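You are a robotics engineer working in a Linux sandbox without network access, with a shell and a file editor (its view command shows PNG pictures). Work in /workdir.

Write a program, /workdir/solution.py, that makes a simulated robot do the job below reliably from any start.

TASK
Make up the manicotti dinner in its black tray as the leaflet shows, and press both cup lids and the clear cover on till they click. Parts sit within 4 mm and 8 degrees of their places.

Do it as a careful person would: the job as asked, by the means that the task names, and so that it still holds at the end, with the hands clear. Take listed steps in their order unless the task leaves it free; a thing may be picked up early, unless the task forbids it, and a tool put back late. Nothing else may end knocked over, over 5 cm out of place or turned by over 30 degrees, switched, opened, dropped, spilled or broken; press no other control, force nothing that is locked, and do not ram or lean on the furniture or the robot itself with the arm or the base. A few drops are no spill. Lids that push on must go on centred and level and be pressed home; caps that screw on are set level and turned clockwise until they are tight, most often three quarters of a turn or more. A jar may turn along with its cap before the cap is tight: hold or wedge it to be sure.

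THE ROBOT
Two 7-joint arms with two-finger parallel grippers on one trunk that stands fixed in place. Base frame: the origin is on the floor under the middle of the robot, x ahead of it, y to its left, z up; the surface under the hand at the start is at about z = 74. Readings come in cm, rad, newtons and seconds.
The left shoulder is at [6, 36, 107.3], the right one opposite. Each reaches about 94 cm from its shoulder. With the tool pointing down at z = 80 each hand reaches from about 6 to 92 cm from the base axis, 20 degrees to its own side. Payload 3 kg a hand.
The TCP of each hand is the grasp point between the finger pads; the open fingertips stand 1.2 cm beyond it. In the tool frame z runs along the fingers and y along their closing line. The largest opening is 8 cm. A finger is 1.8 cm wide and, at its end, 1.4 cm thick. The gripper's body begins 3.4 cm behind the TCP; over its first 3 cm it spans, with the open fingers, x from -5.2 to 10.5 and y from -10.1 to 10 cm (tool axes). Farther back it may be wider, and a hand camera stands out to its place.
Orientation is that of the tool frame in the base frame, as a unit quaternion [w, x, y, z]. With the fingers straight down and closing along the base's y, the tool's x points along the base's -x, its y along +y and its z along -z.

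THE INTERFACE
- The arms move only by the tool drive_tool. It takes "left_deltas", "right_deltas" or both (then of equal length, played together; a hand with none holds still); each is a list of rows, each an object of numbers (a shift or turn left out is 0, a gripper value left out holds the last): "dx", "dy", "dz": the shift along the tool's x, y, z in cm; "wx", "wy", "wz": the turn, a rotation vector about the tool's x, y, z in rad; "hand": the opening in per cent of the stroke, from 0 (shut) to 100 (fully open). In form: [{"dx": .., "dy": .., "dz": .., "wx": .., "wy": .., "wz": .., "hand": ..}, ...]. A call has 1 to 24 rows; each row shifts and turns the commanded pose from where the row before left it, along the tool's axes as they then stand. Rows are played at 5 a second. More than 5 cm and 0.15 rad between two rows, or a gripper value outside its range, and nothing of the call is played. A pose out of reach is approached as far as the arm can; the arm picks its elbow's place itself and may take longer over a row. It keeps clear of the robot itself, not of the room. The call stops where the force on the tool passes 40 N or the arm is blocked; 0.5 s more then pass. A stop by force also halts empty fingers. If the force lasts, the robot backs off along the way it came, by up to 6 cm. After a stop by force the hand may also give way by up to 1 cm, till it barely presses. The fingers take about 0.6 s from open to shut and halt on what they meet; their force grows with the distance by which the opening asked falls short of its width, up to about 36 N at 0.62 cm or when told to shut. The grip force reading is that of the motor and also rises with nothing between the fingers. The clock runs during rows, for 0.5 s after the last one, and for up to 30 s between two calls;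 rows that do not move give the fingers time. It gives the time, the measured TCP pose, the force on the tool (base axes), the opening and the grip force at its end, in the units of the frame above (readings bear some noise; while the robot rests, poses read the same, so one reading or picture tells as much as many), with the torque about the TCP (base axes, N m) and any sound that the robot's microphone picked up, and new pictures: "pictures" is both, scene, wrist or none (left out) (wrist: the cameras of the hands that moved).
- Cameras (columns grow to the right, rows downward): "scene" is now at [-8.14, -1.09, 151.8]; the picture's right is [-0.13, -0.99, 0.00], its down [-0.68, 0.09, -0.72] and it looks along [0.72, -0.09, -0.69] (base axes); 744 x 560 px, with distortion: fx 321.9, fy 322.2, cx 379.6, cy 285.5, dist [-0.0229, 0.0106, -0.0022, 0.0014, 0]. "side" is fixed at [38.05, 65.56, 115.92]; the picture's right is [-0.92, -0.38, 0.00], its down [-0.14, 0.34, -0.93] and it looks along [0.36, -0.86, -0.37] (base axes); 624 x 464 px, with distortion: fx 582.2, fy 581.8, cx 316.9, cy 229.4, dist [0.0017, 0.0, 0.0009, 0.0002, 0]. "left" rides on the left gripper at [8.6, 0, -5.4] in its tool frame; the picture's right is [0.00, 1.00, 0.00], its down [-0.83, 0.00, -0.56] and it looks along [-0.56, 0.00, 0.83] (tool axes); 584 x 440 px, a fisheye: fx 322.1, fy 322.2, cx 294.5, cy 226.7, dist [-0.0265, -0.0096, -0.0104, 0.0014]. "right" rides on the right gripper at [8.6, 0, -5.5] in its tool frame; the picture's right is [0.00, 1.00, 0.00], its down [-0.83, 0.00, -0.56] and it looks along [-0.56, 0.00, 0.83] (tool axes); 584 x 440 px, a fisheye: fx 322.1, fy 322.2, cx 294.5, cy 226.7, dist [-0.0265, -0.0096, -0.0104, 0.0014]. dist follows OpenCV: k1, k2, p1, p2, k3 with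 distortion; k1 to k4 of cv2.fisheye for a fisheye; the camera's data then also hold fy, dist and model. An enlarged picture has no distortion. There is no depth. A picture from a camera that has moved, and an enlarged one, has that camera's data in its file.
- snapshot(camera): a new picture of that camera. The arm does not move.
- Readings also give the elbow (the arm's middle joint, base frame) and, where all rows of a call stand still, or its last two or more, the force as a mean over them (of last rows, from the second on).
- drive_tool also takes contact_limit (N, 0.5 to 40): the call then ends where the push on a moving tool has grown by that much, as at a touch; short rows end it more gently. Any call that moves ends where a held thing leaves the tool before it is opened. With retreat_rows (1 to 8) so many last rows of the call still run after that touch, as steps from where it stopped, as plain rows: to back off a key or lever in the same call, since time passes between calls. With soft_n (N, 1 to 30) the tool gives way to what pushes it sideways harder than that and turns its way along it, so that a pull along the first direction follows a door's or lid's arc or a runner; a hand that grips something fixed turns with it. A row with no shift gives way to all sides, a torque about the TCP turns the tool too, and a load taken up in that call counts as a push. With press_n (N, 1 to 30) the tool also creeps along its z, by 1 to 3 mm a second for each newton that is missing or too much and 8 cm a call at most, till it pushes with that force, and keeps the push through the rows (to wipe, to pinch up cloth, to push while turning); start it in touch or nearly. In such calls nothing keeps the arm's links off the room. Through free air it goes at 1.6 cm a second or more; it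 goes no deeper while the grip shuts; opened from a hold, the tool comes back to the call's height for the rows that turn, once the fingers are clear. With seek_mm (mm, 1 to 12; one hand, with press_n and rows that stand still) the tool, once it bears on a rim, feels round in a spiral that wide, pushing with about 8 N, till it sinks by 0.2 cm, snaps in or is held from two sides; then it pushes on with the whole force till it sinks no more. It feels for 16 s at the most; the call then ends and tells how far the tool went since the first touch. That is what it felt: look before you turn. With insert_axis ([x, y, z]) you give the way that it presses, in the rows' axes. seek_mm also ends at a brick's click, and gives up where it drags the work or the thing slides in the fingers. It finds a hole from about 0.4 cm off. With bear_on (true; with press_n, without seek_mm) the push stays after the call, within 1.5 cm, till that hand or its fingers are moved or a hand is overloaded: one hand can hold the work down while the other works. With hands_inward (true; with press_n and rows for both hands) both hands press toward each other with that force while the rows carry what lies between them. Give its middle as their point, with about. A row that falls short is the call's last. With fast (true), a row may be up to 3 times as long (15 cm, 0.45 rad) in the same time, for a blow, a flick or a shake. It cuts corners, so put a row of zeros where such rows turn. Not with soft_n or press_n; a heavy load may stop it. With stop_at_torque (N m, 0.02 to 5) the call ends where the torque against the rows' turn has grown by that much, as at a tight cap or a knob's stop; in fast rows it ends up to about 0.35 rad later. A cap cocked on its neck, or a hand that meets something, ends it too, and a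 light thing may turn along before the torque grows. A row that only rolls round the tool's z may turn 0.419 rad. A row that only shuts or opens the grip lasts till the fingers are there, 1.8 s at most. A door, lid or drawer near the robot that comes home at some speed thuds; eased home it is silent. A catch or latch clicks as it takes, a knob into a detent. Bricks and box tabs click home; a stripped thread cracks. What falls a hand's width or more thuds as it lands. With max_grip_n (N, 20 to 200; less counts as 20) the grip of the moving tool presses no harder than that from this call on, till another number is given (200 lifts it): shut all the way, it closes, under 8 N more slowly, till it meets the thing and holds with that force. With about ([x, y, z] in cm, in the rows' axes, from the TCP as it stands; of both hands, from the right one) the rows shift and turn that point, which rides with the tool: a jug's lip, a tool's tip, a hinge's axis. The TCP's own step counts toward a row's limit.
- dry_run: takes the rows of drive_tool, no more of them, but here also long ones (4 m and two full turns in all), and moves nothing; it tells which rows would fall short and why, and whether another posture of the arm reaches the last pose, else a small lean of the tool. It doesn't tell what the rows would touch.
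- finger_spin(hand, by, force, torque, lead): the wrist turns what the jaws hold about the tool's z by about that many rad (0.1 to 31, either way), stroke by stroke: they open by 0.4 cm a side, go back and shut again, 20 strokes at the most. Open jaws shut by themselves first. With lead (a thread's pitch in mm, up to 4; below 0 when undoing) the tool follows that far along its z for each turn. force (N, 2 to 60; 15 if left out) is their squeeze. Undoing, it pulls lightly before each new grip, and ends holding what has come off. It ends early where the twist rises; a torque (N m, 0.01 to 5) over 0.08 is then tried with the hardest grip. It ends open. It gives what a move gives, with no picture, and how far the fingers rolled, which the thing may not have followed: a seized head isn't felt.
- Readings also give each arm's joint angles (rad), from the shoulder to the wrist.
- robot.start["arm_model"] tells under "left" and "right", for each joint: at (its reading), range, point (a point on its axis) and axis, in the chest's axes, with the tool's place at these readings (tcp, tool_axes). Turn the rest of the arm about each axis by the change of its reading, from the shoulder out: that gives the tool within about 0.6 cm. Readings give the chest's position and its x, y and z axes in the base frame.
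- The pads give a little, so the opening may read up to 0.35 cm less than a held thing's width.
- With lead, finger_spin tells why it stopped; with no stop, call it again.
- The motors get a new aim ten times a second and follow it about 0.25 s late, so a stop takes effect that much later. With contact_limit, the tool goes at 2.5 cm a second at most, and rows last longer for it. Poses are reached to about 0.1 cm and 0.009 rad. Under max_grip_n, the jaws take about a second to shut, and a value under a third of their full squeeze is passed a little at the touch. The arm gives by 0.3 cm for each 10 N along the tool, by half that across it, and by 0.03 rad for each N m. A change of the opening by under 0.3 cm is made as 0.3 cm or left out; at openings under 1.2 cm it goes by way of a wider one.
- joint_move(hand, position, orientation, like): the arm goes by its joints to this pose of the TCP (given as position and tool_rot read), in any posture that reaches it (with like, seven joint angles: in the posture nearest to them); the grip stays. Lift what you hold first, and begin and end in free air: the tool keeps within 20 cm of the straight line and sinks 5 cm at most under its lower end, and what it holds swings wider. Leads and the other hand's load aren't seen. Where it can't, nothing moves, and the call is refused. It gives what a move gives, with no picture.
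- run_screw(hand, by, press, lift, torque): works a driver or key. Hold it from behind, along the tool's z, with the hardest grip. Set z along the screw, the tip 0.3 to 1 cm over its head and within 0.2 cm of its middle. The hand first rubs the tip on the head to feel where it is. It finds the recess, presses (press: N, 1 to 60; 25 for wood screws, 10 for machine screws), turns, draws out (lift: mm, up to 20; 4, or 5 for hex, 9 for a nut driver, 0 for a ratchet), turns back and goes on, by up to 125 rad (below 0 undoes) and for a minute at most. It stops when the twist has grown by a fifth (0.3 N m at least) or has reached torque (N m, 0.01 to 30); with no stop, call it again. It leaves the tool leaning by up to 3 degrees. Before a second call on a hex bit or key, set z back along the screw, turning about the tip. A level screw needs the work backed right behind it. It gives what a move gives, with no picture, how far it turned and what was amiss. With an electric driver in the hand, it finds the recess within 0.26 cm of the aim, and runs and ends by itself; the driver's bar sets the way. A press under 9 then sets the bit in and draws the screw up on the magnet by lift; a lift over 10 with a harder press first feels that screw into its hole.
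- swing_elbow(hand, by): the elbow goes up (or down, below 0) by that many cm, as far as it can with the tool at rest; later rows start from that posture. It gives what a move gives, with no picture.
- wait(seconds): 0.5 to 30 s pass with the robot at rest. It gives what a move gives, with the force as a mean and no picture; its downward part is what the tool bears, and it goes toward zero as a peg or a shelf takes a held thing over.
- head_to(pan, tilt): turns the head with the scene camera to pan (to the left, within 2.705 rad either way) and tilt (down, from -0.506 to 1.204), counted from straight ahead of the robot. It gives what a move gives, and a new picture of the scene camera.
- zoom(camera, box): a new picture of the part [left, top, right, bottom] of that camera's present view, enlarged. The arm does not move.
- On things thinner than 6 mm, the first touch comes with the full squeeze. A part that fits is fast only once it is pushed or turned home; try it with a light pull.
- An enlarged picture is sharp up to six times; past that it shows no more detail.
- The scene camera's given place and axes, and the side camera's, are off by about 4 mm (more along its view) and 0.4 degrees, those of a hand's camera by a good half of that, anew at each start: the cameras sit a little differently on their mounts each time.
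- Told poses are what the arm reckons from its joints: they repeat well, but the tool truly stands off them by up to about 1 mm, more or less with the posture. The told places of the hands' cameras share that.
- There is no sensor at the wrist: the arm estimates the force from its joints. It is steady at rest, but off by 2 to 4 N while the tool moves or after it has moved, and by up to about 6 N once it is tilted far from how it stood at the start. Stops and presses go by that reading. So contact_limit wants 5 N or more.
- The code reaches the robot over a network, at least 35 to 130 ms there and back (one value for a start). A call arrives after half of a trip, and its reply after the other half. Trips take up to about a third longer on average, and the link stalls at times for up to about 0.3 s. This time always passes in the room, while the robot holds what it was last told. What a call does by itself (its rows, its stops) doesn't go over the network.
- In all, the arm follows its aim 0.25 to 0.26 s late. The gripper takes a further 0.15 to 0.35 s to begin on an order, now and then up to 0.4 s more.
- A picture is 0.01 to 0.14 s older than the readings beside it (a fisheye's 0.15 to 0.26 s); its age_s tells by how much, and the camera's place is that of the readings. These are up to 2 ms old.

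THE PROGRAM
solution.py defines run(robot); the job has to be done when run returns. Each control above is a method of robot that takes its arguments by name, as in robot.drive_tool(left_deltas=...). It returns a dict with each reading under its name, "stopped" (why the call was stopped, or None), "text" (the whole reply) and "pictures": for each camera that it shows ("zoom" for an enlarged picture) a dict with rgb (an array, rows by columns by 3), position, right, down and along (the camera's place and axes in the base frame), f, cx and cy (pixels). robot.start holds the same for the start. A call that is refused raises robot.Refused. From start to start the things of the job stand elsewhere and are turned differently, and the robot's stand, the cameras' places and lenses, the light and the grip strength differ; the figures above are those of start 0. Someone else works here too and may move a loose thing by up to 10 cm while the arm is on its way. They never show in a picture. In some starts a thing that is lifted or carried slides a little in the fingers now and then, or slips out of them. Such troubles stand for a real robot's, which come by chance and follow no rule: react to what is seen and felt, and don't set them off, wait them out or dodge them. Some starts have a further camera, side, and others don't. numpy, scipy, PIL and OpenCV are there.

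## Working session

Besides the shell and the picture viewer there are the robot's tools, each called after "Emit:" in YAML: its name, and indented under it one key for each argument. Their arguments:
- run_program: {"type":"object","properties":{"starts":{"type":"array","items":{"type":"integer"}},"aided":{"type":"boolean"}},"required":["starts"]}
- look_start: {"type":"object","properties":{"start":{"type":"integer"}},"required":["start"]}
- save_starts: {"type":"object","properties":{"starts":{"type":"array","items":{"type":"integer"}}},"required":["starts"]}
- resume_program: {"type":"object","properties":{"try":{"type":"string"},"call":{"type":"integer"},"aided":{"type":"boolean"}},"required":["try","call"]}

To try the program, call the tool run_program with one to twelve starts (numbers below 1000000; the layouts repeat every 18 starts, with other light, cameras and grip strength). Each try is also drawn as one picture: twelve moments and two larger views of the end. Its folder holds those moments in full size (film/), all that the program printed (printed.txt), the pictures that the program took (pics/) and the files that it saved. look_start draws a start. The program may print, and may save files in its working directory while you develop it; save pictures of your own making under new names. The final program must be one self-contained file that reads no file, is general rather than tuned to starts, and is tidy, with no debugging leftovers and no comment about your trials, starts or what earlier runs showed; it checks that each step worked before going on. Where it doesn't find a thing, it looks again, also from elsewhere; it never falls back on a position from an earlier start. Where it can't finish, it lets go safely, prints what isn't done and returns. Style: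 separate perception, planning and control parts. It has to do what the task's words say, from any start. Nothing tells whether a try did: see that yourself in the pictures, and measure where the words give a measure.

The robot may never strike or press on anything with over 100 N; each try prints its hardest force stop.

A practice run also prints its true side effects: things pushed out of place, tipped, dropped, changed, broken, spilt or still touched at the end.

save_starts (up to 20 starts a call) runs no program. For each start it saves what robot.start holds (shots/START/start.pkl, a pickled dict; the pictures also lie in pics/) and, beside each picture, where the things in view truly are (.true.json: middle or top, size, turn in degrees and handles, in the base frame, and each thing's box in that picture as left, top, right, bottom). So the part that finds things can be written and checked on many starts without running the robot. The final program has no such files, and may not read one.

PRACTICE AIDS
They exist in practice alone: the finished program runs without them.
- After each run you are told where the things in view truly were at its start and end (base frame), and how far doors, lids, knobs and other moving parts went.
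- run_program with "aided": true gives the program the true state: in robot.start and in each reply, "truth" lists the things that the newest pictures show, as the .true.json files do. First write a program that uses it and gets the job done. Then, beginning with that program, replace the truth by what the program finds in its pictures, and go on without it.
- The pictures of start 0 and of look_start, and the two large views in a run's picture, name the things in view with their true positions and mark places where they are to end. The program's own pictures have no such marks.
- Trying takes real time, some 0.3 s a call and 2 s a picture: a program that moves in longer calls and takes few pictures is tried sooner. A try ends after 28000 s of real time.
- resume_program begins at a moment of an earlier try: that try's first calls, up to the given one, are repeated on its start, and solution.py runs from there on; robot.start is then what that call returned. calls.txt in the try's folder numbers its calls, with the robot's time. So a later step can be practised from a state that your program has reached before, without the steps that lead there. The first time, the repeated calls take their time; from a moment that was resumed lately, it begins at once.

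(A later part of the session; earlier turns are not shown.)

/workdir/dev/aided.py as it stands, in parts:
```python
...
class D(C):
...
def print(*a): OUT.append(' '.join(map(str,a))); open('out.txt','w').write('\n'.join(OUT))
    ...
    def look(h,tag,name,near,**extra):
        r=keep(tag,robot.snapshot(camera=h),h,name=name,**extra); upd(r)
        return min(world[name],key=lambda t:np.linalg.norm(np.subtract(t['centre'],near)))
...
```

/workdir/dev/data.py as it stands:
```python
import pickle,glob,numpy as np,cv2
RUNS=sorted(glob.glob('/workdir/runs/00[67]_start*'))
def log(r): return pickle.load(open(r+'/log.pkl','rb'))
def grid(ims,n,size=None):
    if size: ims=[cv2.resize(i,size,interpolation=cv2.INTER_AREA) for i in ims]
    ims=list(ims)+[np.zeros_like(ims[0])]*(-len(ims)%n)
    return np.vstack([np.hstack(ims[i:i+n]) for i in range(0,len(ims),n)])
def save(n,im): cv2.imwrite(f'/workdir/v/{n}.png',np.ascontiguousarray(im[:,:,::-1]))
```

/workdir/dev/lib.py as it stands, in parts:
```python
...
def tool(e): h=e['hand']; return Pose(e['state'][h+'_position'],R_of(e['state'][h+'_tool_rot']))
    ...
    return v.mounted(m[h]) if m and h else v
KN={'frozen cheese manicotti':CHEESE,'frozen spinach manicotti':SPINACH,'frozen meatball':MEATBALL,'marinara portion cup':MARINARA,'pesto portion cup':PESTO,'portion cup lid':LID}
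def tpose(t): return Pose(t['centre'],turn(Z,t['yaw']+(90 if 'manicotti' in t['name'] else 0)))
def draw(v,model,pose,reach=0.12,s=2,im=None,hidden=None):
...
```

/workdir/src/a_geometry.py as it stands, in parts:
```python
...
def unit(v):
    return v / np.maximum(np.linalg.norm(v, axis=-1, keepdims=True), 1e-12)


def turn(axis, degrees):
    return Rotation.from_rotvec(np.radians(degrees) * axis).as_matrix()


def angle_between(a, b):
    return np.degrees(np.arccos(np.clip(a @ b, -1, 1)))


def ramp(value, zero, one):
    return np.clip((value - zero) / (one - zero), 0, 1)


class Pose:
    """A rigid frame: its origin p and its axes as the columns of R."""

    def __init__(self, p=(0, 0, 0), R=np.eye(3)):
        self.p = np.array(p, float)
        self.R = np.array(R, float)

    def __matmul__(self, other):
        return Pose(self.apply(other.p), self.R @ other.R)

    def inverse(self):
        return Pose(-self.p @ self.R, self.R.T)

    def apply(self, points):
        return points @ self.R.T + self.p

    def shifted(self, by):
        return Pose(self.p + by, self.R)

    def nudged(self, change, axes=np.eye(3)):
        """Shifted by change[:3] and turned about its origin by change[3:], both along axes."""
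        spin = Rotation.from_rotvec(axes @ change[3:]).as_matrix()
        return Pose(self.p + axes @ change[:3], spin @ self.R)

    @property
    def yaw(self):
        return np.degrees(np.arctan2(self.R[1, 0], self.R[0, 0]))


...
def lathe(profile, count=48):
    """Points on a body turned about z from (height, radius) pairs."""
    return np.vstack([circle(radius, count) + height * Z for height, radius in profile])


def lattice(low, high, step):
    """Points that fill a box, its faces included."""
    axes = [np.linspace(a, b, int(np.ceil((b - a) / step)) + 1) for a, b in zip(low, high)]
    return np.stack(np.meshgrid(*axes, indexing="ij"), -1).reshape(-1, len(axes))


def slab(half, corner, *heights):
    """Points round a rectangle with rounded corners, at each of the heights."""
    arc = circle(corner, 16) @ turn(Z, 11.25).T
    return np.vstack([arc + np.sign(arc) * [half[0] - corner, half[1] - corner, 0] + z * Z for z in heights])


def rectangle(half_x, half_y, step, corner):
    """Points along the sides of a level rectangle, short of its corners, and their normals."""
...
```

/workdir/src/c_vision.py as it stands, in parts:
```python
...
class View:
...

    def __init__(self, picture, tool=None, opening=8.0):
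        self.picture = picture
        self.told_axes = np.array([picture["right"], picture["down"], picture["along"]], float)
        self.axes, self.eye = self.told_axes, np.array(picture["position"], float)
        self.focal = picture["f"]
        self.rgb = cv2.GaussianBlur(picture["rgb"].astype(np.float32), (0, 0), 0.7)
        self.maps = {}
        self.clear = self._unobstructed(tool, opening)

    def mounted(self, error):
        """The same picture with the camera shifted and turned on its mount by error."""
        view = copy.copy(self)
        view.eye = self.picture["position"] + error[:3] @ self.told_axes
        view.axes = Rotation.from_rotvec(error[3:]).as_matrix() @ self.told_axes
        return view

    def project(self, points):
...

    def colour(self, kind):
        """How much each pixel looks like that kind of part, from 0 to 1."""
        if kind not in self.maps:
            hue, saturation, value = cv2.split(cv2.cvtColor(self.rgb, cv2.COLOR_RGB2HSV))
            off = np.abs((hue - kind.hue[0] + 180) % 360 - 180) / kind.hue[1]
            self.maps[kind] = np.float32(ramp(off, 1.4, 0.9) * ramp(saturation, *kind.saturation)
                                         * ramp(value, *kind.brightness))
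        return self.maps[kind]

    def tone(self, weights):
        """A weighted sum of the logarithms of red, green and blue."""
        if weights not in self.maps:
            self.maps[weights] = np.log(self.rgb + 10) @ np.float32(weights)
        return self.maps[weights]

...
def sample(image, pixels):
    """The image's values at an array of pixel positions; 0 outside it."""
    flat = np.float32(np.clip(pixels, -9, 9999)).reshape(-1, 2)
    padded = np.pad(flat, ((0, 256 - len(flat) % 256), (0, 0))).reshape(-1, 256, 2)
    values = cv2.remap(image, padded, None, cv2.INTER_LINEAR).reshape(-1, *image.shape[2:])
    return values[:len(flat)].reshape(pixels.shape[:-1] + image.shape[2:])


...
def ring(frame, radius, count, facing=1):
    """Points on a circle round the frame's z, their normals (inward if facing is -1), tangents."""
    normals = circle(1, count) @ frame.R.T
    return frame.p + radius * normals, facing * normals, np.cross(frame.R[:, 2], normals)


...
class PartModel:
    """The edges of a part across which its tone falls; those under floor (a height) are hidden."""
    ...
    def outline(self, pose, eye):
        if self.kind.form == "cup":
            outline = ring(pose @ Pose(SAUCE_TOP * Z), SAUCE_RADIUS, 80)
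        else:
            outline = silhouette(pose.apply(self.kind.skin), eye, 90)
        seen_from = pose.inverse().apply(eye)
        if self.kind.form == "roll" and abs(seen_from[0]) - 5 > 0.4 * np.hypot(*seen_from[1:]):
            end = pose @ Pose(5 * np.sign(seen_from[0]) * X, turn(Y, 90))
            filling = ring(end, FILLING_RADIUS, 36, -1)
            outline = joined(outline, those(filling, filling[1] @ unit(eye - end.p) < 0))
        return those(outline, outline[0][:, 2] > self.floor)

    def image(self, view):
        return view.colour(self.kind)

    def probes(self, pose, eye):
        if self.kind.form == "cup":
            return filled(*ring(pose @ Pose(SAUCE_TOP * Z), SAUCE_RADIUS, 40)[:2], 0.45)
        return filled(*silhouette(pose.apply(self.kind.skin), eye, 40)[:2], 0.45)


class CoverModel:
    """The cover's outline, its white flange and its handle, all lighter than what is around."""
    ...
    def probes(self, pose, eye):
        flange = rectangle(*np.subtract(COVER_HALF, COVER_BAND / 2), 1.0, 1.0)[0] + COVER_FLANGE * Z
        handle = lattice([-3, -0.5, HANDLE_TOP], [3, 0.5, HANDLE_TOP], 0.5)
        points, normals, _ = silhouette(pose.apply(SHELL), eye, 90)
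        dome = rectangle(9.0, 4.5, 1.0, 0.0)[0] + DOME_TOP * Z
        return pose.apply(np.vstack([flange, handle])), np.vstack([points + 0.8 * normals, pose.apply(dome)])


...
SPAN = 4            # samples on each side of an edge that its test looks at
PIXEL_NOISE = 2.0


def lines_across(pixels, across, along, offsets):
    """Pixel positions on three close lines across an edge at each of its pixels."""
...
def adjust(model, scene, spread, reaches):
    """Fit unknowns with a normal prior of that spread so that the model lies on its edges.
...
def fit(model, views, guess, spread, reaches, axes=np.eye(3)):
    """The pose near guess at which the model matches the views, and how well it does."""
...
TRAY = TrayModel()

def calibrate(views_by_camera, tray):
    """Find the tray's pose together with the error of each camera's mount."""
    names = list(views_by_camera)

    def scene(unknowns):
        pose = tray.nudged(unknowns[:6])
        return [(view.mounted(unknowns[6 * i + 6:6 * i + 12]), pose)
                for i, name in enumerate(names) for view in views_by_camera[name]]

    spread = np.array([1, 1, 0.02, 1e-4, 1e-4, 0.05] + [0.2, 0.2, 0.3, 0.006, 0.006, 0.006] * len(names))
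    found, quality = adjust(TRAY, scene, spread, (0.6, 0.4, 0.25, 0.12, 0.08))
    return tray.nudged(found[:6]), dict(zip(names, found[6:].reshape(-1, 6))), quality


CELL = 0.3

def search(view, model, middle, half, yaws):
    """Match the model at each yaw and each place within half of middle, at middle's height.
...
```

```bash
cd /workdir && cat > src/b_things.py <<'E'


# ======================================================================================
# The things of the job and the robot
# ======================================================================================

TABLE_Z = 74.0
WORK_LOW, WORK_HIGH = np.array([50.0, -68.0]), np.array([98.0, 45.0])
BOARD_THICKNESS = 1.2
BOARD_COLOUR = ((204, 14), (0.35, 0.5), (70, 120))
PAPER_COLOUR = ((0, 999), (0.3, 0.2), (165, 195))

# The tray's frame: origin on the table under its middle, x to its back, y to its left.
TRAY_HALF = (9.0, 13.75)
TRAY_WALL, TRAY_FLOOR, TRAY_DECK, TRAY_RIM = 0.25, 0.4, 1.2, 2.6
HOLDER_HALF, HOLDER_TOP = (10.6, 15.4), 0.9
TRAY_BODY = slab(TRAY_HALF, 0.5, HOLDER_TOP, TRAY_RIM)
SLOT_HALF, BALL_POCKET, CUP_POCKET = (5.125, 1.35), 1.56, 2.25
SLOTS = [np.array([2.6, 10.25 - 4.6 * i, 0]) for i in range(4)]
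BALL_POCKETS = [np.array([-5.4, 9.45 - 6.1 * i, 0]) for i in range(3)]
CUP_POCKETS = [np.array([4.1, -9.45, 0]), np.array([-4.1, -9.45, 0])]

# The cover's frame: origin in the middle of its lower edge, x along it toward the label.
COVER_HALF, COVER_FLANGE, COVER_BAND = (14.24, 9.45), 0.92, 0.73
DOME_HALF, DOME_TOP = (13.0, 8.23), 3.62
LABEL = lattice([7.5, -7.7, DOME_TOP], [12.3, -3.5, DOME_TOP], 0.1)
HANDLE = slab((3.56, 0.935), 0.35, 3.46, 5.16)
SHELL = np.vstack([slab(COVER_HALF, 0.9, 0, COVER_FLANGE), slab(DOME_HALF, 0.7, DOME_TOP)])

# The other parts have their origin in their middle, z up and, if they are long, x along them.
ROLL_RADIUS, FILLING_RADIUS = 1.395, 1.145
SAUCE_RADIUS, SAUCE_TOP = 2.53, 1.6
ALONG_X = turn(Y, 90).T


@dataclass(frozen=True, eq=False)
class Form:
    """The shape of a part and the way to hold it."""

    skin: np.ndarray      # points that span its convex surface
    body: np.ndarray      # points all over it, to keep clear of
    foot: float           # height of its origin over what it rests on
    width: float          # between the pads
    grip_height: float    # of the TCP over its origin
    grip_shifts: tuple    # of the TCP from its middle toward the hand's camera
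    spins: tuple          # turns about the upright, in degrees, that leave it the same to the hand
    squeeze: float        # newtons
    level_within: float   # a measured tilt below this many degrees is taken for none


ANY_SPIN = tuple(range(0, 360, 15))
ROLL = Form(lathe([(-5, ROLL_RADIUS), (5, ROLL_RADIUS)]) @ ALONG_X,
            lathe([(x, 1.35) for x in np.linspace(-5, 5, 17)], 20) @ ALONG_X,
            1.35, 2.7, 0.8, (0, 1.5, 2.5, 3.2, 3.6), (0, 180), 200, 2.2)
BALL = Form(lathe([(1.67 * np.sin(a), 1.76 * np.cos(a)) for a in np.linspace(-1.5, 1.5, 21)], 40),
            lathe([(1.7 * np.sin(a), 1.85 * np.cos(a)) for a in np.linspace(-1.5, 1.5, 11)], 20),
            1.7, 3.6, 0.3, (0,), ANY_SPIN, 200, 180)
CUP = Form(lathe([(-1.8, 2.05), (1.8, 2.6)]),
           lathe([(-1.8, 2.05), (-0.6, 2.25), (0.6, 2.42), (1.8, 2.6), (1.8, 1.8), (1.8, 0.9)], 28),
           1.8, 5.1, 1.8, (0,), ANY_SPIN, 25, 4.5)
DISC = Form(lathe([(-0.46, 2.91), (0.47, 2.91)]),
            lathe([(-0.5, 2.9), (0.5, 2.9), (0.5, 2.0), (0.5, 1.0)], 32),
            0.5, 5.75, 0.92, (0,), ANY_SPIN, 200, 4.0)
DOME = Form(SHELL,
            np.vstack([rectangle(*COVER_HALF, 0.7, 0)[0] + z * Z for z in (0, COVER_FLANGE)]
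                      + [lattice([-13, -8.2, DOME_TOP], [13, 8.2, DOME_TOP], 0.8),
                         lattice([-3.5, -0.9, 5.3], [3.5, 0.9, 5.3], 0.6)]),
            0.0, 1.8, 5.2, (0, 1, 2), (0, 180), 200, 0.9)


@dataclass(frozen=True, eq=False)
class Kind:
    """A kind of part and how it looks."""

    name: str
    form: Form
    count: int
    tone: tuple           # weights of log red, green and blue that set it off from its surroundings
    colour: tuple = ()    # middle and half range of its hue; ramps of its saturation and brightness


CHEESE = Kind("cheese manicotti", ROLL, 2, (0.7, 0.5, -1), ((44, 18), (0.08, 0.25), (50, 110)))
SPINACH = Kind("spinach manicotti", ROLL, 2, (0.3, 0.7, -1), ((74, 24), (0.2, 0.45), (6, 16)))
MEATBALL = Kind("meatball", BALL, 3, (1.3, -1, -0.3), ((12, 16), (0.15, 0.4), (6, 16)))
MARINARA = Kind("marinara cup", CUP, 1, (1.3, 0.3, -1), ((24, 11), (0.35, 0.55), (50, 110)))
PESTO = Kind("pesto cup", CUP, 1, (0.5, 0.9, -1), ((74, 24), (0.3, 0.55), (10, 30)))
LID = Kind("cup lid", DISC, 2, (1, -0.7, -0.3), ((0, 8), (0.4, 0.6), (40, 90)))
COVER = Kind("clear cover", DOME, 1, (0.8, 0.7, 0.3))
KINDS = (COVER, LID, MARINARA, PESTO, SPINACH, CHEESE, MEATBALL)


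@dataclass(eq=False)
class Part:
    kind: Kind
    pose: Pose

    @property
    def form(self):
        return self.kind.form


@dataclass(eq=False)
class Seat:
    """A place of the leaflet: what goes there, its pose in the tray's frame, what is in it."""

    name: str
    kind: Kind
    local: Pose
    clicks: bool = False
    under: "Seat" = None
    part: Part = None


def leaflet_seats():
    """The leaflet's places in the order of its steps."""
    def in_pocket(name, kind, middle):
        return Seat(name, kind, Pose(middle + (TRAY_FLOOR + kind.form.foot) * Z))

    rolls = [in_pocket(f"slot {i + 1}", (CHEESE, SPINACH)[i % 2], SLOTS[i]) for i in (3, 2, 1, 0)]
    balls = [in_pocket(f"round pocket {i + 1}", MEATBALL, BALL_POCKETS[i]) for i in (2, 1, 0)]
    cups = [in_pocket("front cup pocket", PESTO, CUP_POCKETS[1]),
            in_pocket("back cup pocket", MARINARA, CUP_POCKETS[0])]
    lids = [Seat(f"top of the {cup.kind.name}", LID, cup.local.shifted(1.75 * Z), True, cup) for cup in cups[::-1]]
    return rolls + balls + cups + lids + [Seat("tray's rim", COVER, Pose(2.05 * Z, turn(Z, -90)), True)]


SIDES = {"left": 1, "right": -1}
SHOULDER = {side: np.array([6.0, 36.0 * sign, 107.3]) for side, sign in SIDES.items()}
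DOWN = np.diag([-1.0, 1.0, -1.0])
FULL_OPENING = 8.0

# A finger in the tool frame: z, and how far its two sides stand out from the pad's face.
FINGER = [(1.2, 0.0, 1.4), (-0.1, 0.0, 1.4), (-1.6, 0.9, 3.1), (-3.4, 1.0, 3.5)]
FINGER_HALF_WIDTH = 0.9
PALM_Z = -3.4
HAND_BOXES = np.array([[[-3.3, -10.2, -14], [3.3, 10.2, PALM_Z]],
                       [[-5.2, -5.0, -14], [0.0, 5.0, PALM_Z - 1]],
                       [[0.0, -2.6, -14], [10.2, 2.6, -4.6]]])
E
python - <<'E'
s=open('/workdir/src/c_vision.py').read()
a=s.index('    def colour(self, kind)'); b=s.index('    def tone(self')
s=s[:a]+'''    def colour(self, colour):
        """How much each pixel has that colour, from 0 to 1."""
        if colour not in self.maps:
            (middle, spread), saturated, bright = colour
            hue, saturation, value = cv2.split(cv2.cvtColor(self.rgb, cv2.COLOR_RGB2HSV))
            off = np.abs((hue - middle + 180) % 360 - 180) / spread
            self.maps[colour] = ramp(off, 1.4, 0.9) * ramp(saturation, *saturated) * ramp(value, *bright)
        return self.maps[colour]

'''+s[b:]
s=s.replace('self.kind.form == "cup"','self.kind.form is CUP').replace('self.kind.form == "roll"','self.kind.form is ROLL').replace('self.kind.skin','self.kind.form.skin').replace('view.colour(self.kind)','view.colour(self.kind.colour)')
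s=s.replace('''            outline = ring(pose @ Pose(SAUCE_TOP * Z), SAUCE_RADIUS, 80)
''','''            outline = ring(pose @ Pose(SAUCE_TOP * Z), SAUCE_RADIUS, 80)
''')
s=s.replace('opening=8.0','opening=FULL_OPENING')
a=s.index('def calibrate('); b=s.index('CELL = 0.3')
s=s[:a]+'''def calibrate(views, tray, tray_spread, mount_spread):
    """Find the tray's pose together with the error of the mount of the camera that took the views."""
    def scene(unknowns):
        pose = tray.nudged(unknowns[:6])
        return [(view.mounted(unknowns[6:]), pose) for view in views]

    spread = np.array([tray_spread, tray_spread, 0.02, 1e-4, 1e-4, tray_spread / 20, *mount_spread])
    found, quality = adjust(TRAY, scene, spread, (1.2, 0.8, 0.5, 0.3, 0.2, 0.12, 0.1))
    return tray.nudged(found[:6]), found[6:], quality


'''+s[b:]
open('/workdir/src/c_vision.py','w').write(s)
E
cat > src/d_world.py <<'E'


def model_of(kind, floor=0.0):
    return CoverModel() if kind is COVER else PartModel(kind, floor)


def tilt_of(form, pose):
    """By how many degrees a part leans."""
    if form is ROLL:
        return abs(90 - angle_between(pose.R[:, 0], Z))
    return 0.0 if form is BALL else angle_between(pose.R[:, 2], Z)


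def tidied(form, pose):
    """The same pose with the turns that the part's shape doesn't show taken out."""
    if form is BALL:
        return Pose(pose.p)
    if form is ROLL:
        along = pose.R[:, 0] * (1 if pose.R[0, 0] >= 0 else -1)
        side = unit(np.cross(Z, along))
        return Pose(pose.p, np.stack([along, side, np.cross(along, side)], 1))
    return pose if form is DOME else Pose(pose.p, swing(Z, pose.R[:, 2]))


def coloured_share(view, kind, pose):
    """How much of a part at that pose has its colour in the view."""
    if not kind.colour:
        return 1.0
    pixels = view.project(PartModel(kind).probes(pose, view.eye)[0])
    clear = sample(view.clear, pixels)
    return (sample(view.colour(kind.colour), pixels) * clear).sum() / max(clear.sum(), 10)


def with_label_ahead(views, pose):
    """The cover's pose, turned round if need be so that the printed label is where it belongs."""
    def print_contrast(candidate):
        contrasts = [0.0]
        for view in views:
            pixels = view.project(candidate.apply(LABEL))
            if sample(view.clear, pixels).min() > 0.5:
                contrasts.append(sample(view.tone((0.33, 0.33, 0.33)), pixels).std())
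        return max(contrasts)

    return max((pose, pose @ Pose(R=turn(Z, 180))), key=print_contrast)


def patch_of(view, colour, height, allowed):
    """The level points, half a centimetre apart, of the largest patch of that colour."""
    xs, ys = (np.arange(low, high, 0.5) for low, high in zip(WORK_LOW, WORK_HIGH + [15, 0]))
    grid = np.stack(np.meshgrid(xs, ys, height, indexing="ij"), -1)[:, :, 0]
    mask = np.uint8((sample(view.colour(colour), view.project(grid)) > 0.5) & allowed(grid))
    count, labels, stats, _ = cv2.connectedComponentsWithStats(cv2.morphologyEx(mask, cv2.MORPH_OPEN, np.ones((2, 2))))
    areas = stats[1:, cv2.CC_STAT_AREA]
    return grid[labels == 1 + areas.argmax()] if count > 1 and areas.max() > 300 else None


class World:
    """What is known of the table: the tray, the board, the leaflet, the parts and their seats."""

    def __init__(self):
        self.tray = self.tray_home = self.board = None
        self.board_half = np.zeros(2)
        self.leaflet = np.zeros((0, 3))
        self.parts = []
        self.seats = leaflet_seats()

    # ---- where things are ----

    def over_tray(self, point, margin=0.0):
        return (np.abs(self.tray.inverse().apply(point)[..., :2]) < np.add(TRAY_HALF, margin)).all(-1)

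    def over_board(self, point, margin=0.0):
        if self.board is None:
            return np.zeros(np.shape(point)[:-1], bool)
        return (np.abs(self.board.inverse().apply(point)[..., :2]) < self.board_half + margin).all(-1)

    def seat_pose(self, seat):
        pose = self.tray @ seat.local
        if seat.under is not None and seat.under.part is not None:
            pose.p[:2] = seat.under.part.pose.p[:2]
        return pose

    def seat_near(self, form, point, within=0.8):
        """The seat for that form which lies under the point, if there is one."""
        for seat in self.seats:
            ready = seat.under is None or seat.under.part is not None
            if seat.kind.form is form and ready and np.linalg.norm((self.seat_pose(seat).p - point)[:2]) < within:
                return seat
        return None

    def rest_height(self, form, point):
        """The height of the origin of such a part when it rests there."""
        seat = self.seat_near(form, point)
        if seat is not None:
            return self.seat_pose(seat).p[2]
        if self.over_tray(point):
            return self.tray.p[2] + TRAY_DECK + form.foot
        return TABLE_Z + BOARD_THICKNESS * self.over_board(point) + form.foot

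    def loose(self, kind):
        seated = [seat.part for seat in self.seats]
        return [part for part in self.parts if part.kind is kind and part not in seated]

    def is_in(self, part, seat):
        """Whether the part lies well in that seat."""
        goal = self.seat_pose(seat)
        off = part.pose.p - goal.p
        askew = angle_between(part.pose.R[:, 0], goal.R[:, 0]) if part.form in (ROLL, DOME) else 0
        return (np.linalg.norm(off[:2]) < 0.36 and abs(off[2]) < 0.25 and askew < 3.5
                and tilt_of(part.form, part.pose) < part.form.level_within)

    def obstacles(self, without=None):
        """Points on everything that stands on the table, but for one part."""
        walls = [rectangle(*np.subtract(TRAY_HALF, inset), 0.3, 0)[0] + TRAY_RIM * Z for inset in (0, TRAY_WALL)]
        deck = lattice([*np.negative(TRAY_HALF), TRAY_DECK], [*TRAY_HALF, TRAY_DECK], 0.6)
        holder = [rectangle(*np.subtract(HOLDER_HALF, inset), 0.6, 0)[0] + HOLDER_TOP * Z for inset in (0, 0.8)]
        points = [self.tray.apply(np.vstack([*walls, deck, *holder])), self.leaflet]
        if self.board is not None:
            points.append(self.board.apply(lattice([*-self.board_half, 0], [*self.board_half, 0], 0.6)))
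        return np.vstack(points + [part.pose.apply(part.form.body) for part in self.parts if part is not without])

    # ---- from afar ----

    def find_tray(self, views):
        """Find the tray anywhere on the table; the first view is the overview."""
        middle = np.append((WORK_LOW + WORK_HIGH) / 2, TABLE_Z)
        fits = [fit(TRAY, views[1:], pose @ Pose(R=turn(Z, spin)), [1, 1, 0.3, 1e-4, 1e-4, 0.05], FAR_REACHES)
                for _, pose in search(views[0], TRAY, middle, (WORK_HIGH - WORK_LOW) / 2, range(-90, 90, 6))[:3]
                for spin in (0, 180)]
        pose, quality = max(fits, key=lambda result: result[1], default=(None, 0))
        if quality > 0.6:
            self.tray = self.tray_home = Pose([*pose.p[:2], TABLE_Z], turn(Z, pose.yaw))
        return quality > 0.6

    def find_furnishings(self, overview):
        """Find the blue board, and the foot of the leaflet behind the tray."""
        board = patch_of(overview, BOARD_COLOUR, TABLE_Z + BOARD_THICKNESS, lambda grid: ~self.over_tray(grid, 2))
        if board is not None:
            middle, size, yaw = cv2.minAreaRect(np.float32(board[:, :2]))
            self.board, self.board_half = Pose([*middle, board[0, 2]], turn(Z, yaw)), np.array(size) / 2
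        behind = self.tray.p[0] + TRAY_HALF[0] + 5
        paper = patch_of(overview, PAPER_COLOUR, TABLE_Z,
                         lambda grid: (grid[..., 0] > behind) & (np.abs(grid[..., 1] - self.tray.p[1]) < 20))
        if paper is not None:
            foot = paper[:, 0].min()
            face = lattice([0, paper[:, 1].min(), 0], [10, paper[:, 1].max(), 0], 0.8)
            self.leaflet = face + foot * X + (TABLE_Z + 1 + 1.2 * face[:, :1]) * Z

    def find_loose_parts(self, looks):
        """Replace the parts that aren't seated by those seen in looks: (view, middle, half size)."""
        self.parts = [seat.part for seat in self.seats if seat.part is not None]
        for kind in KINDS:
            wanted = kind.count - sum(part.kind is kind for part in self.parts)
            if wanted == 0:
                continue
            height = TABLE_Z + kind.form.foot + (0 if kind in (LID, COVER) else BOARD_THICKNESS)
            matches = [(score, pose, view) for view, middle, half in looks
                       for score, pose in search(view, model_of(kind), np.append(middle, height), half,
                                                 self.yaws_of(kind.form))[:8] if score > 0.25]
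            found = []
            for score, pose, view in sorted(matches, key=lambda match: -match[0])[:12]:
                if not self.is_taken(kind, pose, view.eye):
                    pose, quality = self.refine_far(view, kind, pose)
                    found.append((quality * score ** 0.5, quality, pose, view))
            for _, quality, pose, view in sorted(found, key=lambda entry: -entry[0]):
                if wanted and quality > 0.4 and not self.is_taken(kind, pose, view.eye):
                    pose = with_label_ahead([look[0] for look in looks], pose) if kind is COVER else pose
                    self.parts.append(Part(kind, tidied(kind.form, pose)))
                    wanted -= 1

    @staticmethod
    def yaws_of(form, near=0.0, within=90):
        step = {ROLL: 9, DOME: 5}.get(form)
        return [0.0] if step is None else near + np.arange(-(within // step), within // step + 1) * step

    def is_taken(self, kind, pose, eye, but=None):
        """Whether a known part that looks alike already explains a match at that pose."""
        for part in self.parts:
            alike = part.kind is kind or {part.kind, kind} in ({SPINACH, PESTO}, {MARINARA, MEATBALL},
                                                                {MARINARA, CHEESE}, {LID, MEATBALL})
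            if part is not but and alike:
                rays = unit(part.pose.apply(part.form.body * 0.6) - eye)
                if np.linalg.norm(np.cross(rays, pose.p - eye), axis=1).min() < 0.7:
                    return True
        return False

    def refine_far(self, view, kind, pose):
        """Fit a match seen from afar, on whatever it must be resting."""
        spread = [1, 1, 0.02, 1e-4, 1e-4, 0.15 if kind.form in (ROLL, DOME) else 1e-4]
        pose, quality = fit(model_of(kind), [view], pose, spread, FAR_REACHES[1:])
        ray = (pose.p - view.eye) / (pose.p - view.eye)[2]
        heights = [self.tray.p[2] + seat.local.p[2] for seat in self.seats if seat.kind is kind][:1]
        heights += [TABLE_Z + kind.form.foot + thickness for thickness in (BOARD_THICKNESS, 0)]
        for height in heights:
            there = pose.shifted(ray * (height - pose.p[2]))
            if abs(self.rest_height(kind.form, there.p) - height) < 0.3:
                return there, quality
        return pose, quality

    # ---- from close by ----

    def in_front(self, view, part):
        """The view without the parts that stand between its camera and this one."""
        distance = np.linalg.norm(part.pose.p - view.eye)
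        return view.behind([other.pose.apply(other.form.skin) for other in self.parts
                            if other is not part and other.kind is not COVER
                            and np.linalg.norm(other.pose.p - view.eye) < distance])

    def see_tray(self, view, held=None):
        """Measure the tray afresh; the parts in it go along."""
        bodies = [part.pose.apply(part.form.skin) for part in self.parts]
        tray, quality = fit(TRAY, [view.behind(bodies)], self.tray_home,
                            [0.2, 0.2, 0.12, 0.003, 0.003, 0.005], (0.5, 0.3, 0.2, 0.12))
        if quality > 0.45:
            change = tray @ self.tray.inverse()
            for part in self.parts:
                if part is not held and self.over_tray(part.pose.p):
                    part.pose = change @ part.pose
            self.tray = tray
        return quality > 0.45

    def measure(self, view, kind, guess):
        """Fit a part that lies near guess: at rest on its support if the view agrees, else freely."""
        form = kind.form
        model = model_of(kind, self.tray.p[2] + TRAY_DECK + 0.1 if self.over_tray(guess.p) else 0)
        yaw = 0.2 if form in (ROLL, DOME) else 1e-4
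        lean = {BALL: 1e-4, DOME: 0.03}.get(form, 0.12)
        free, free_quality = fit(model, [view], guess, [1, 1, 0.8, lean, lean, yaw], NEAR_REACHES)
        free = tidied(form, free)
        ray = (free.p - view.eye) / (free.p - view.eye)[2]
        options = []
        for point in (free.p, free.p + 0.5 * ray, free.p - 0.5 * ray):
            height = self.rest_height(form, point)
            if abs(height - free.p[2]) < (0.9 if form is BALL else 0.55) and height not in options:
                options.append(height)
        if options and tilt_of(form, free) < form.level_within:
            height = min(options, key=lambda option: abs(option - free.p[2]))
            level = Pose(free.p + ray * (height - free.p[2]), turn(Z, free.yaw))
            level, quality = fit(model, [view], level, [1, 1, 0.05, 0.002, 0.002, yaw], NEAR_REACHES[1:])
            if quality > free_quality - 0.25:
                return tidied(form, level), quality
        return free, free_quality

    def see_part(self, view, part, within):
        """Measure a part afresh, looking up to that far from where it was. Tells if it was seen."""
        view, kind = self.in_front(view, part), part.kind
        guesses = [part.pose]
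        if within:
            yaws = self.yaws_of(part.form, part.pose.yaw, 20 if within < 4 else 90)
            guesses += [pose for score, pose in search(view, model_of(kind), part.pose.p, within, yaws)[:4]
                        if score > 0.2]
        results = []
        for guess in guesses:
            if not self.is_taken(kind, guess, view.eye, part):
                pose, quality = self.measure(view, kind, guess)
                if quality > 0.45 and coloured_share(view, kind, pose) > 0.25:
                    results.append((quality - 0.02 * np.linalg.norm(pose.p - part.pose.p), pose))
        results = [result for result in results if not self.is_taken(kind, result[1], view.eye, part)]
        if results:
            pose = max(results, key=lambda result: result[0])[1]
            turned_round = kind is COVER and pose.R[:, 0] @ part.pose.R[:, 0] < 0
            part.pose = pose @ Pose(R=turn(Z, 180)) if turned_round else pose
        return bool(results)

    def see_neighbours(self, view, part):
        """Measure the loose parts near this one afresh, as far as the view shows them well."""
        for other in self.parts:
            near = np.linalg.norm(other.pose.p - part.pose.p) < 10
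            if other is not part and near and other in self.loose(other.kind) and other.kind is not COVER:
                if sample(view.clear, view.project(other.pose.apply(other.form.skin))).mean() > 0.8:
                    self.see_part(view, other, 0)


def measure_held(view, kind, tool, expected):
    """The pose of a held part in the tool's frame, where it may have slid or tipped between the pads."""
    form, model, guess = kind.form, model_of(kind), tool @ expected
    yaw = 0.015 if form in (ROLL, DOME) else 1e-4
    tip = 1e-4 if form is BALL else 0.1
    starts = [(0, 0), (0.6, 0)] + ([] if form is BALL else [(0.2, 0.1), (0.2, -0.1)])
    fits = []
    for sunk, tipped in starts:
        start = tool @ Pose(sunk * Z, turn(Y, np.degrees(tipped))) @ expected
        fits.append(fit(model, [view], start, [0.35, 0.12, 0.4, tip / 10, tip, yaw], NEAR_REACHES, tool.R))
    pose, quality = max(fits, key=lambda result: result[1] - 0.1 * np.linalg.norm(result[0].p - guess.p))
    tipped = abs(np.degrees(Rotation.from_matrix(pose.R @ guess.R.T).as_rotvec() @ tool.R[:, 1]))
    if form is not BALL and tipped < 0.7 * form.level_within:
        pose, quality = fit(model, [view], Pose(pose.p, guess.R), [0.2, 0.12, 0.2, 0.003, 0.004, yaw],
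                            NEAR_REACHES[1:], tool.R)
    return tool.inverse() @ pose, quality
E
python - <<'E'
s=open('/workdir/src/a_geometry.py').read()
s=s.replace('''def angle_between''','''def swing(start, end):
    """The shortest turn that brings one direction to another."""
    return turn(unit(np.cross(start, end)), angle_between(start, end))


def angle_between''')
s=s.replace('''    @property
    def yaw''','''    def toward(self, other, share):
        """The pose that share of the way to another."""
        spin = Rotation.from_matrix(other.R @ self.R.T).as_rotvec()
        return self.nudged(share * np.append(other.p - self.p, spin))

    def gap(self, other):
        """The distance and the angle, in degrees, to another pose."""
        return np.linalg.norm(other.p - self.p), np.degrees(Rotation.from_matrix(other.R @ self.R.T).magnitude())

    @property
    def yaw''')
open('/workdir/src/a_geometry.py','w').write(s)
s=open('/workdir/src/c_vision.py').read()
s=s.replace('''PIXEL_NOISE = 2.0
''','''PIXEL_NOISE = 2.0
FAR_REACHES = (1.5, 1.0, 0.6, 0.35, 0.25)       # cm to either side of an outline, round by round
NEAR_REACHES = (0.8, 0.5, 0.3, 0.2, 0.13)
''')
open('/workdir/src/c_vision.py','w').write(s)
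s=open('/workdir/dev/lib.py').read()
s=s.replace("'portion cup lid':LID}","'portion cup lid':LID,'dome cover':COVER}").replace("def tpose(t): return Pose(t['centre'],","def tpose(t): return Pose(np.subtract(t['centre'],[0,0,2.6*('cover' in t['name'])]),")
open('/workdir/dev/lib.py','w').write(s)
E
cat > /tmp/sv.py <<'E'
exec(open('dev/lib.py').read())
for r in RUNS:
    L=log(r); V=[view(e) for e in L[:4]]; t0=time.time(); W=World(); assert W.find_tray(V)
    W.tray=W.tray_home=MOUNT[r][0]; _,m,q=calibrate(V[1:],W.tray,1e-3,[.4,.4,.6,.007,.007,.007]); V=[v.mounted(m) for v in V]
    W.find_furnishings(V[0]); W.find_loose_parts([(v,np.array([74,y]),np.array([24,17])) for v,y in zip(V[1:],(17,-14,-45))])
    err=[]
    for t in L[0]['truth']:
        c=[p for p in W.parts if p.kind is KN[t['name']]]; P=tpose(t)
        p=min(c,key=lambda p:np.linalg.norm(p.pose.p-P.p),default=None)
        err.append('miss' if p is None else '%.1f'%np.linalg.norm(p.pose.p-P.p)+('/%d'%((p.pose.yaw-P.yaw+180)%360-180) if p.form in(ROLL,DOME) else ''))
    print(r[-7:],'q%.2f'%q,W.board.p[:2].round(1),W.board_half.round(1),W.leaflet[:,:2].min(0).round() if len(W.leaflet) else None,len(W.parts),*err,'%.1fs'%(time.time()-t0))
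E
OPENBLAS_NUM_THREADS=1 timeout 500 python /tmp/sv.py
```

```text
Traceback (most recent call last):
  File "/tmp/sv.py", line 5, in <module>
    W.find_furnishings(V[0]); W.find_loose_parts([(v,np.array([74,y]),np.array([24,17])) for v,y in zip(V[1:],(17,-14,-45))])
                              ~~~~~~~~~~~~~~~~~~^^^^^^^^^^^^^^^^^^^^^^^^^^^^^^^^^^^^^^^^^^^^^^^^^^^^^^^^^^^^^^^^^^^^^^^^^^^^^
  File "/workdir/src/d_world.py", line 158, in find_loose_parts
    for score, pose in search(view, model_of(kind), np.append(middle, height), half,
                       ~~~~~~^^^^^^^^^^^^^^^^^^^^^^^^^^^^^^^^^^^^^^^^^^^^^^^^^^^^^^^
  File "/workdir/src/c_vision.py", line 345, in search
    sets = model.probes(Pose(middle, turn(Z, yaw)), view.eye)
  File "/workdir/src/c_vision.py", line 189, in probes
    handle = lattice([-3, -0.5, HANDLE_TOP], [3, 0.5, HANDLE_TOP], 0.5)
                                ^^^^^^^^^^
NameError: name 'HANDLE_TOP' is not defined
```

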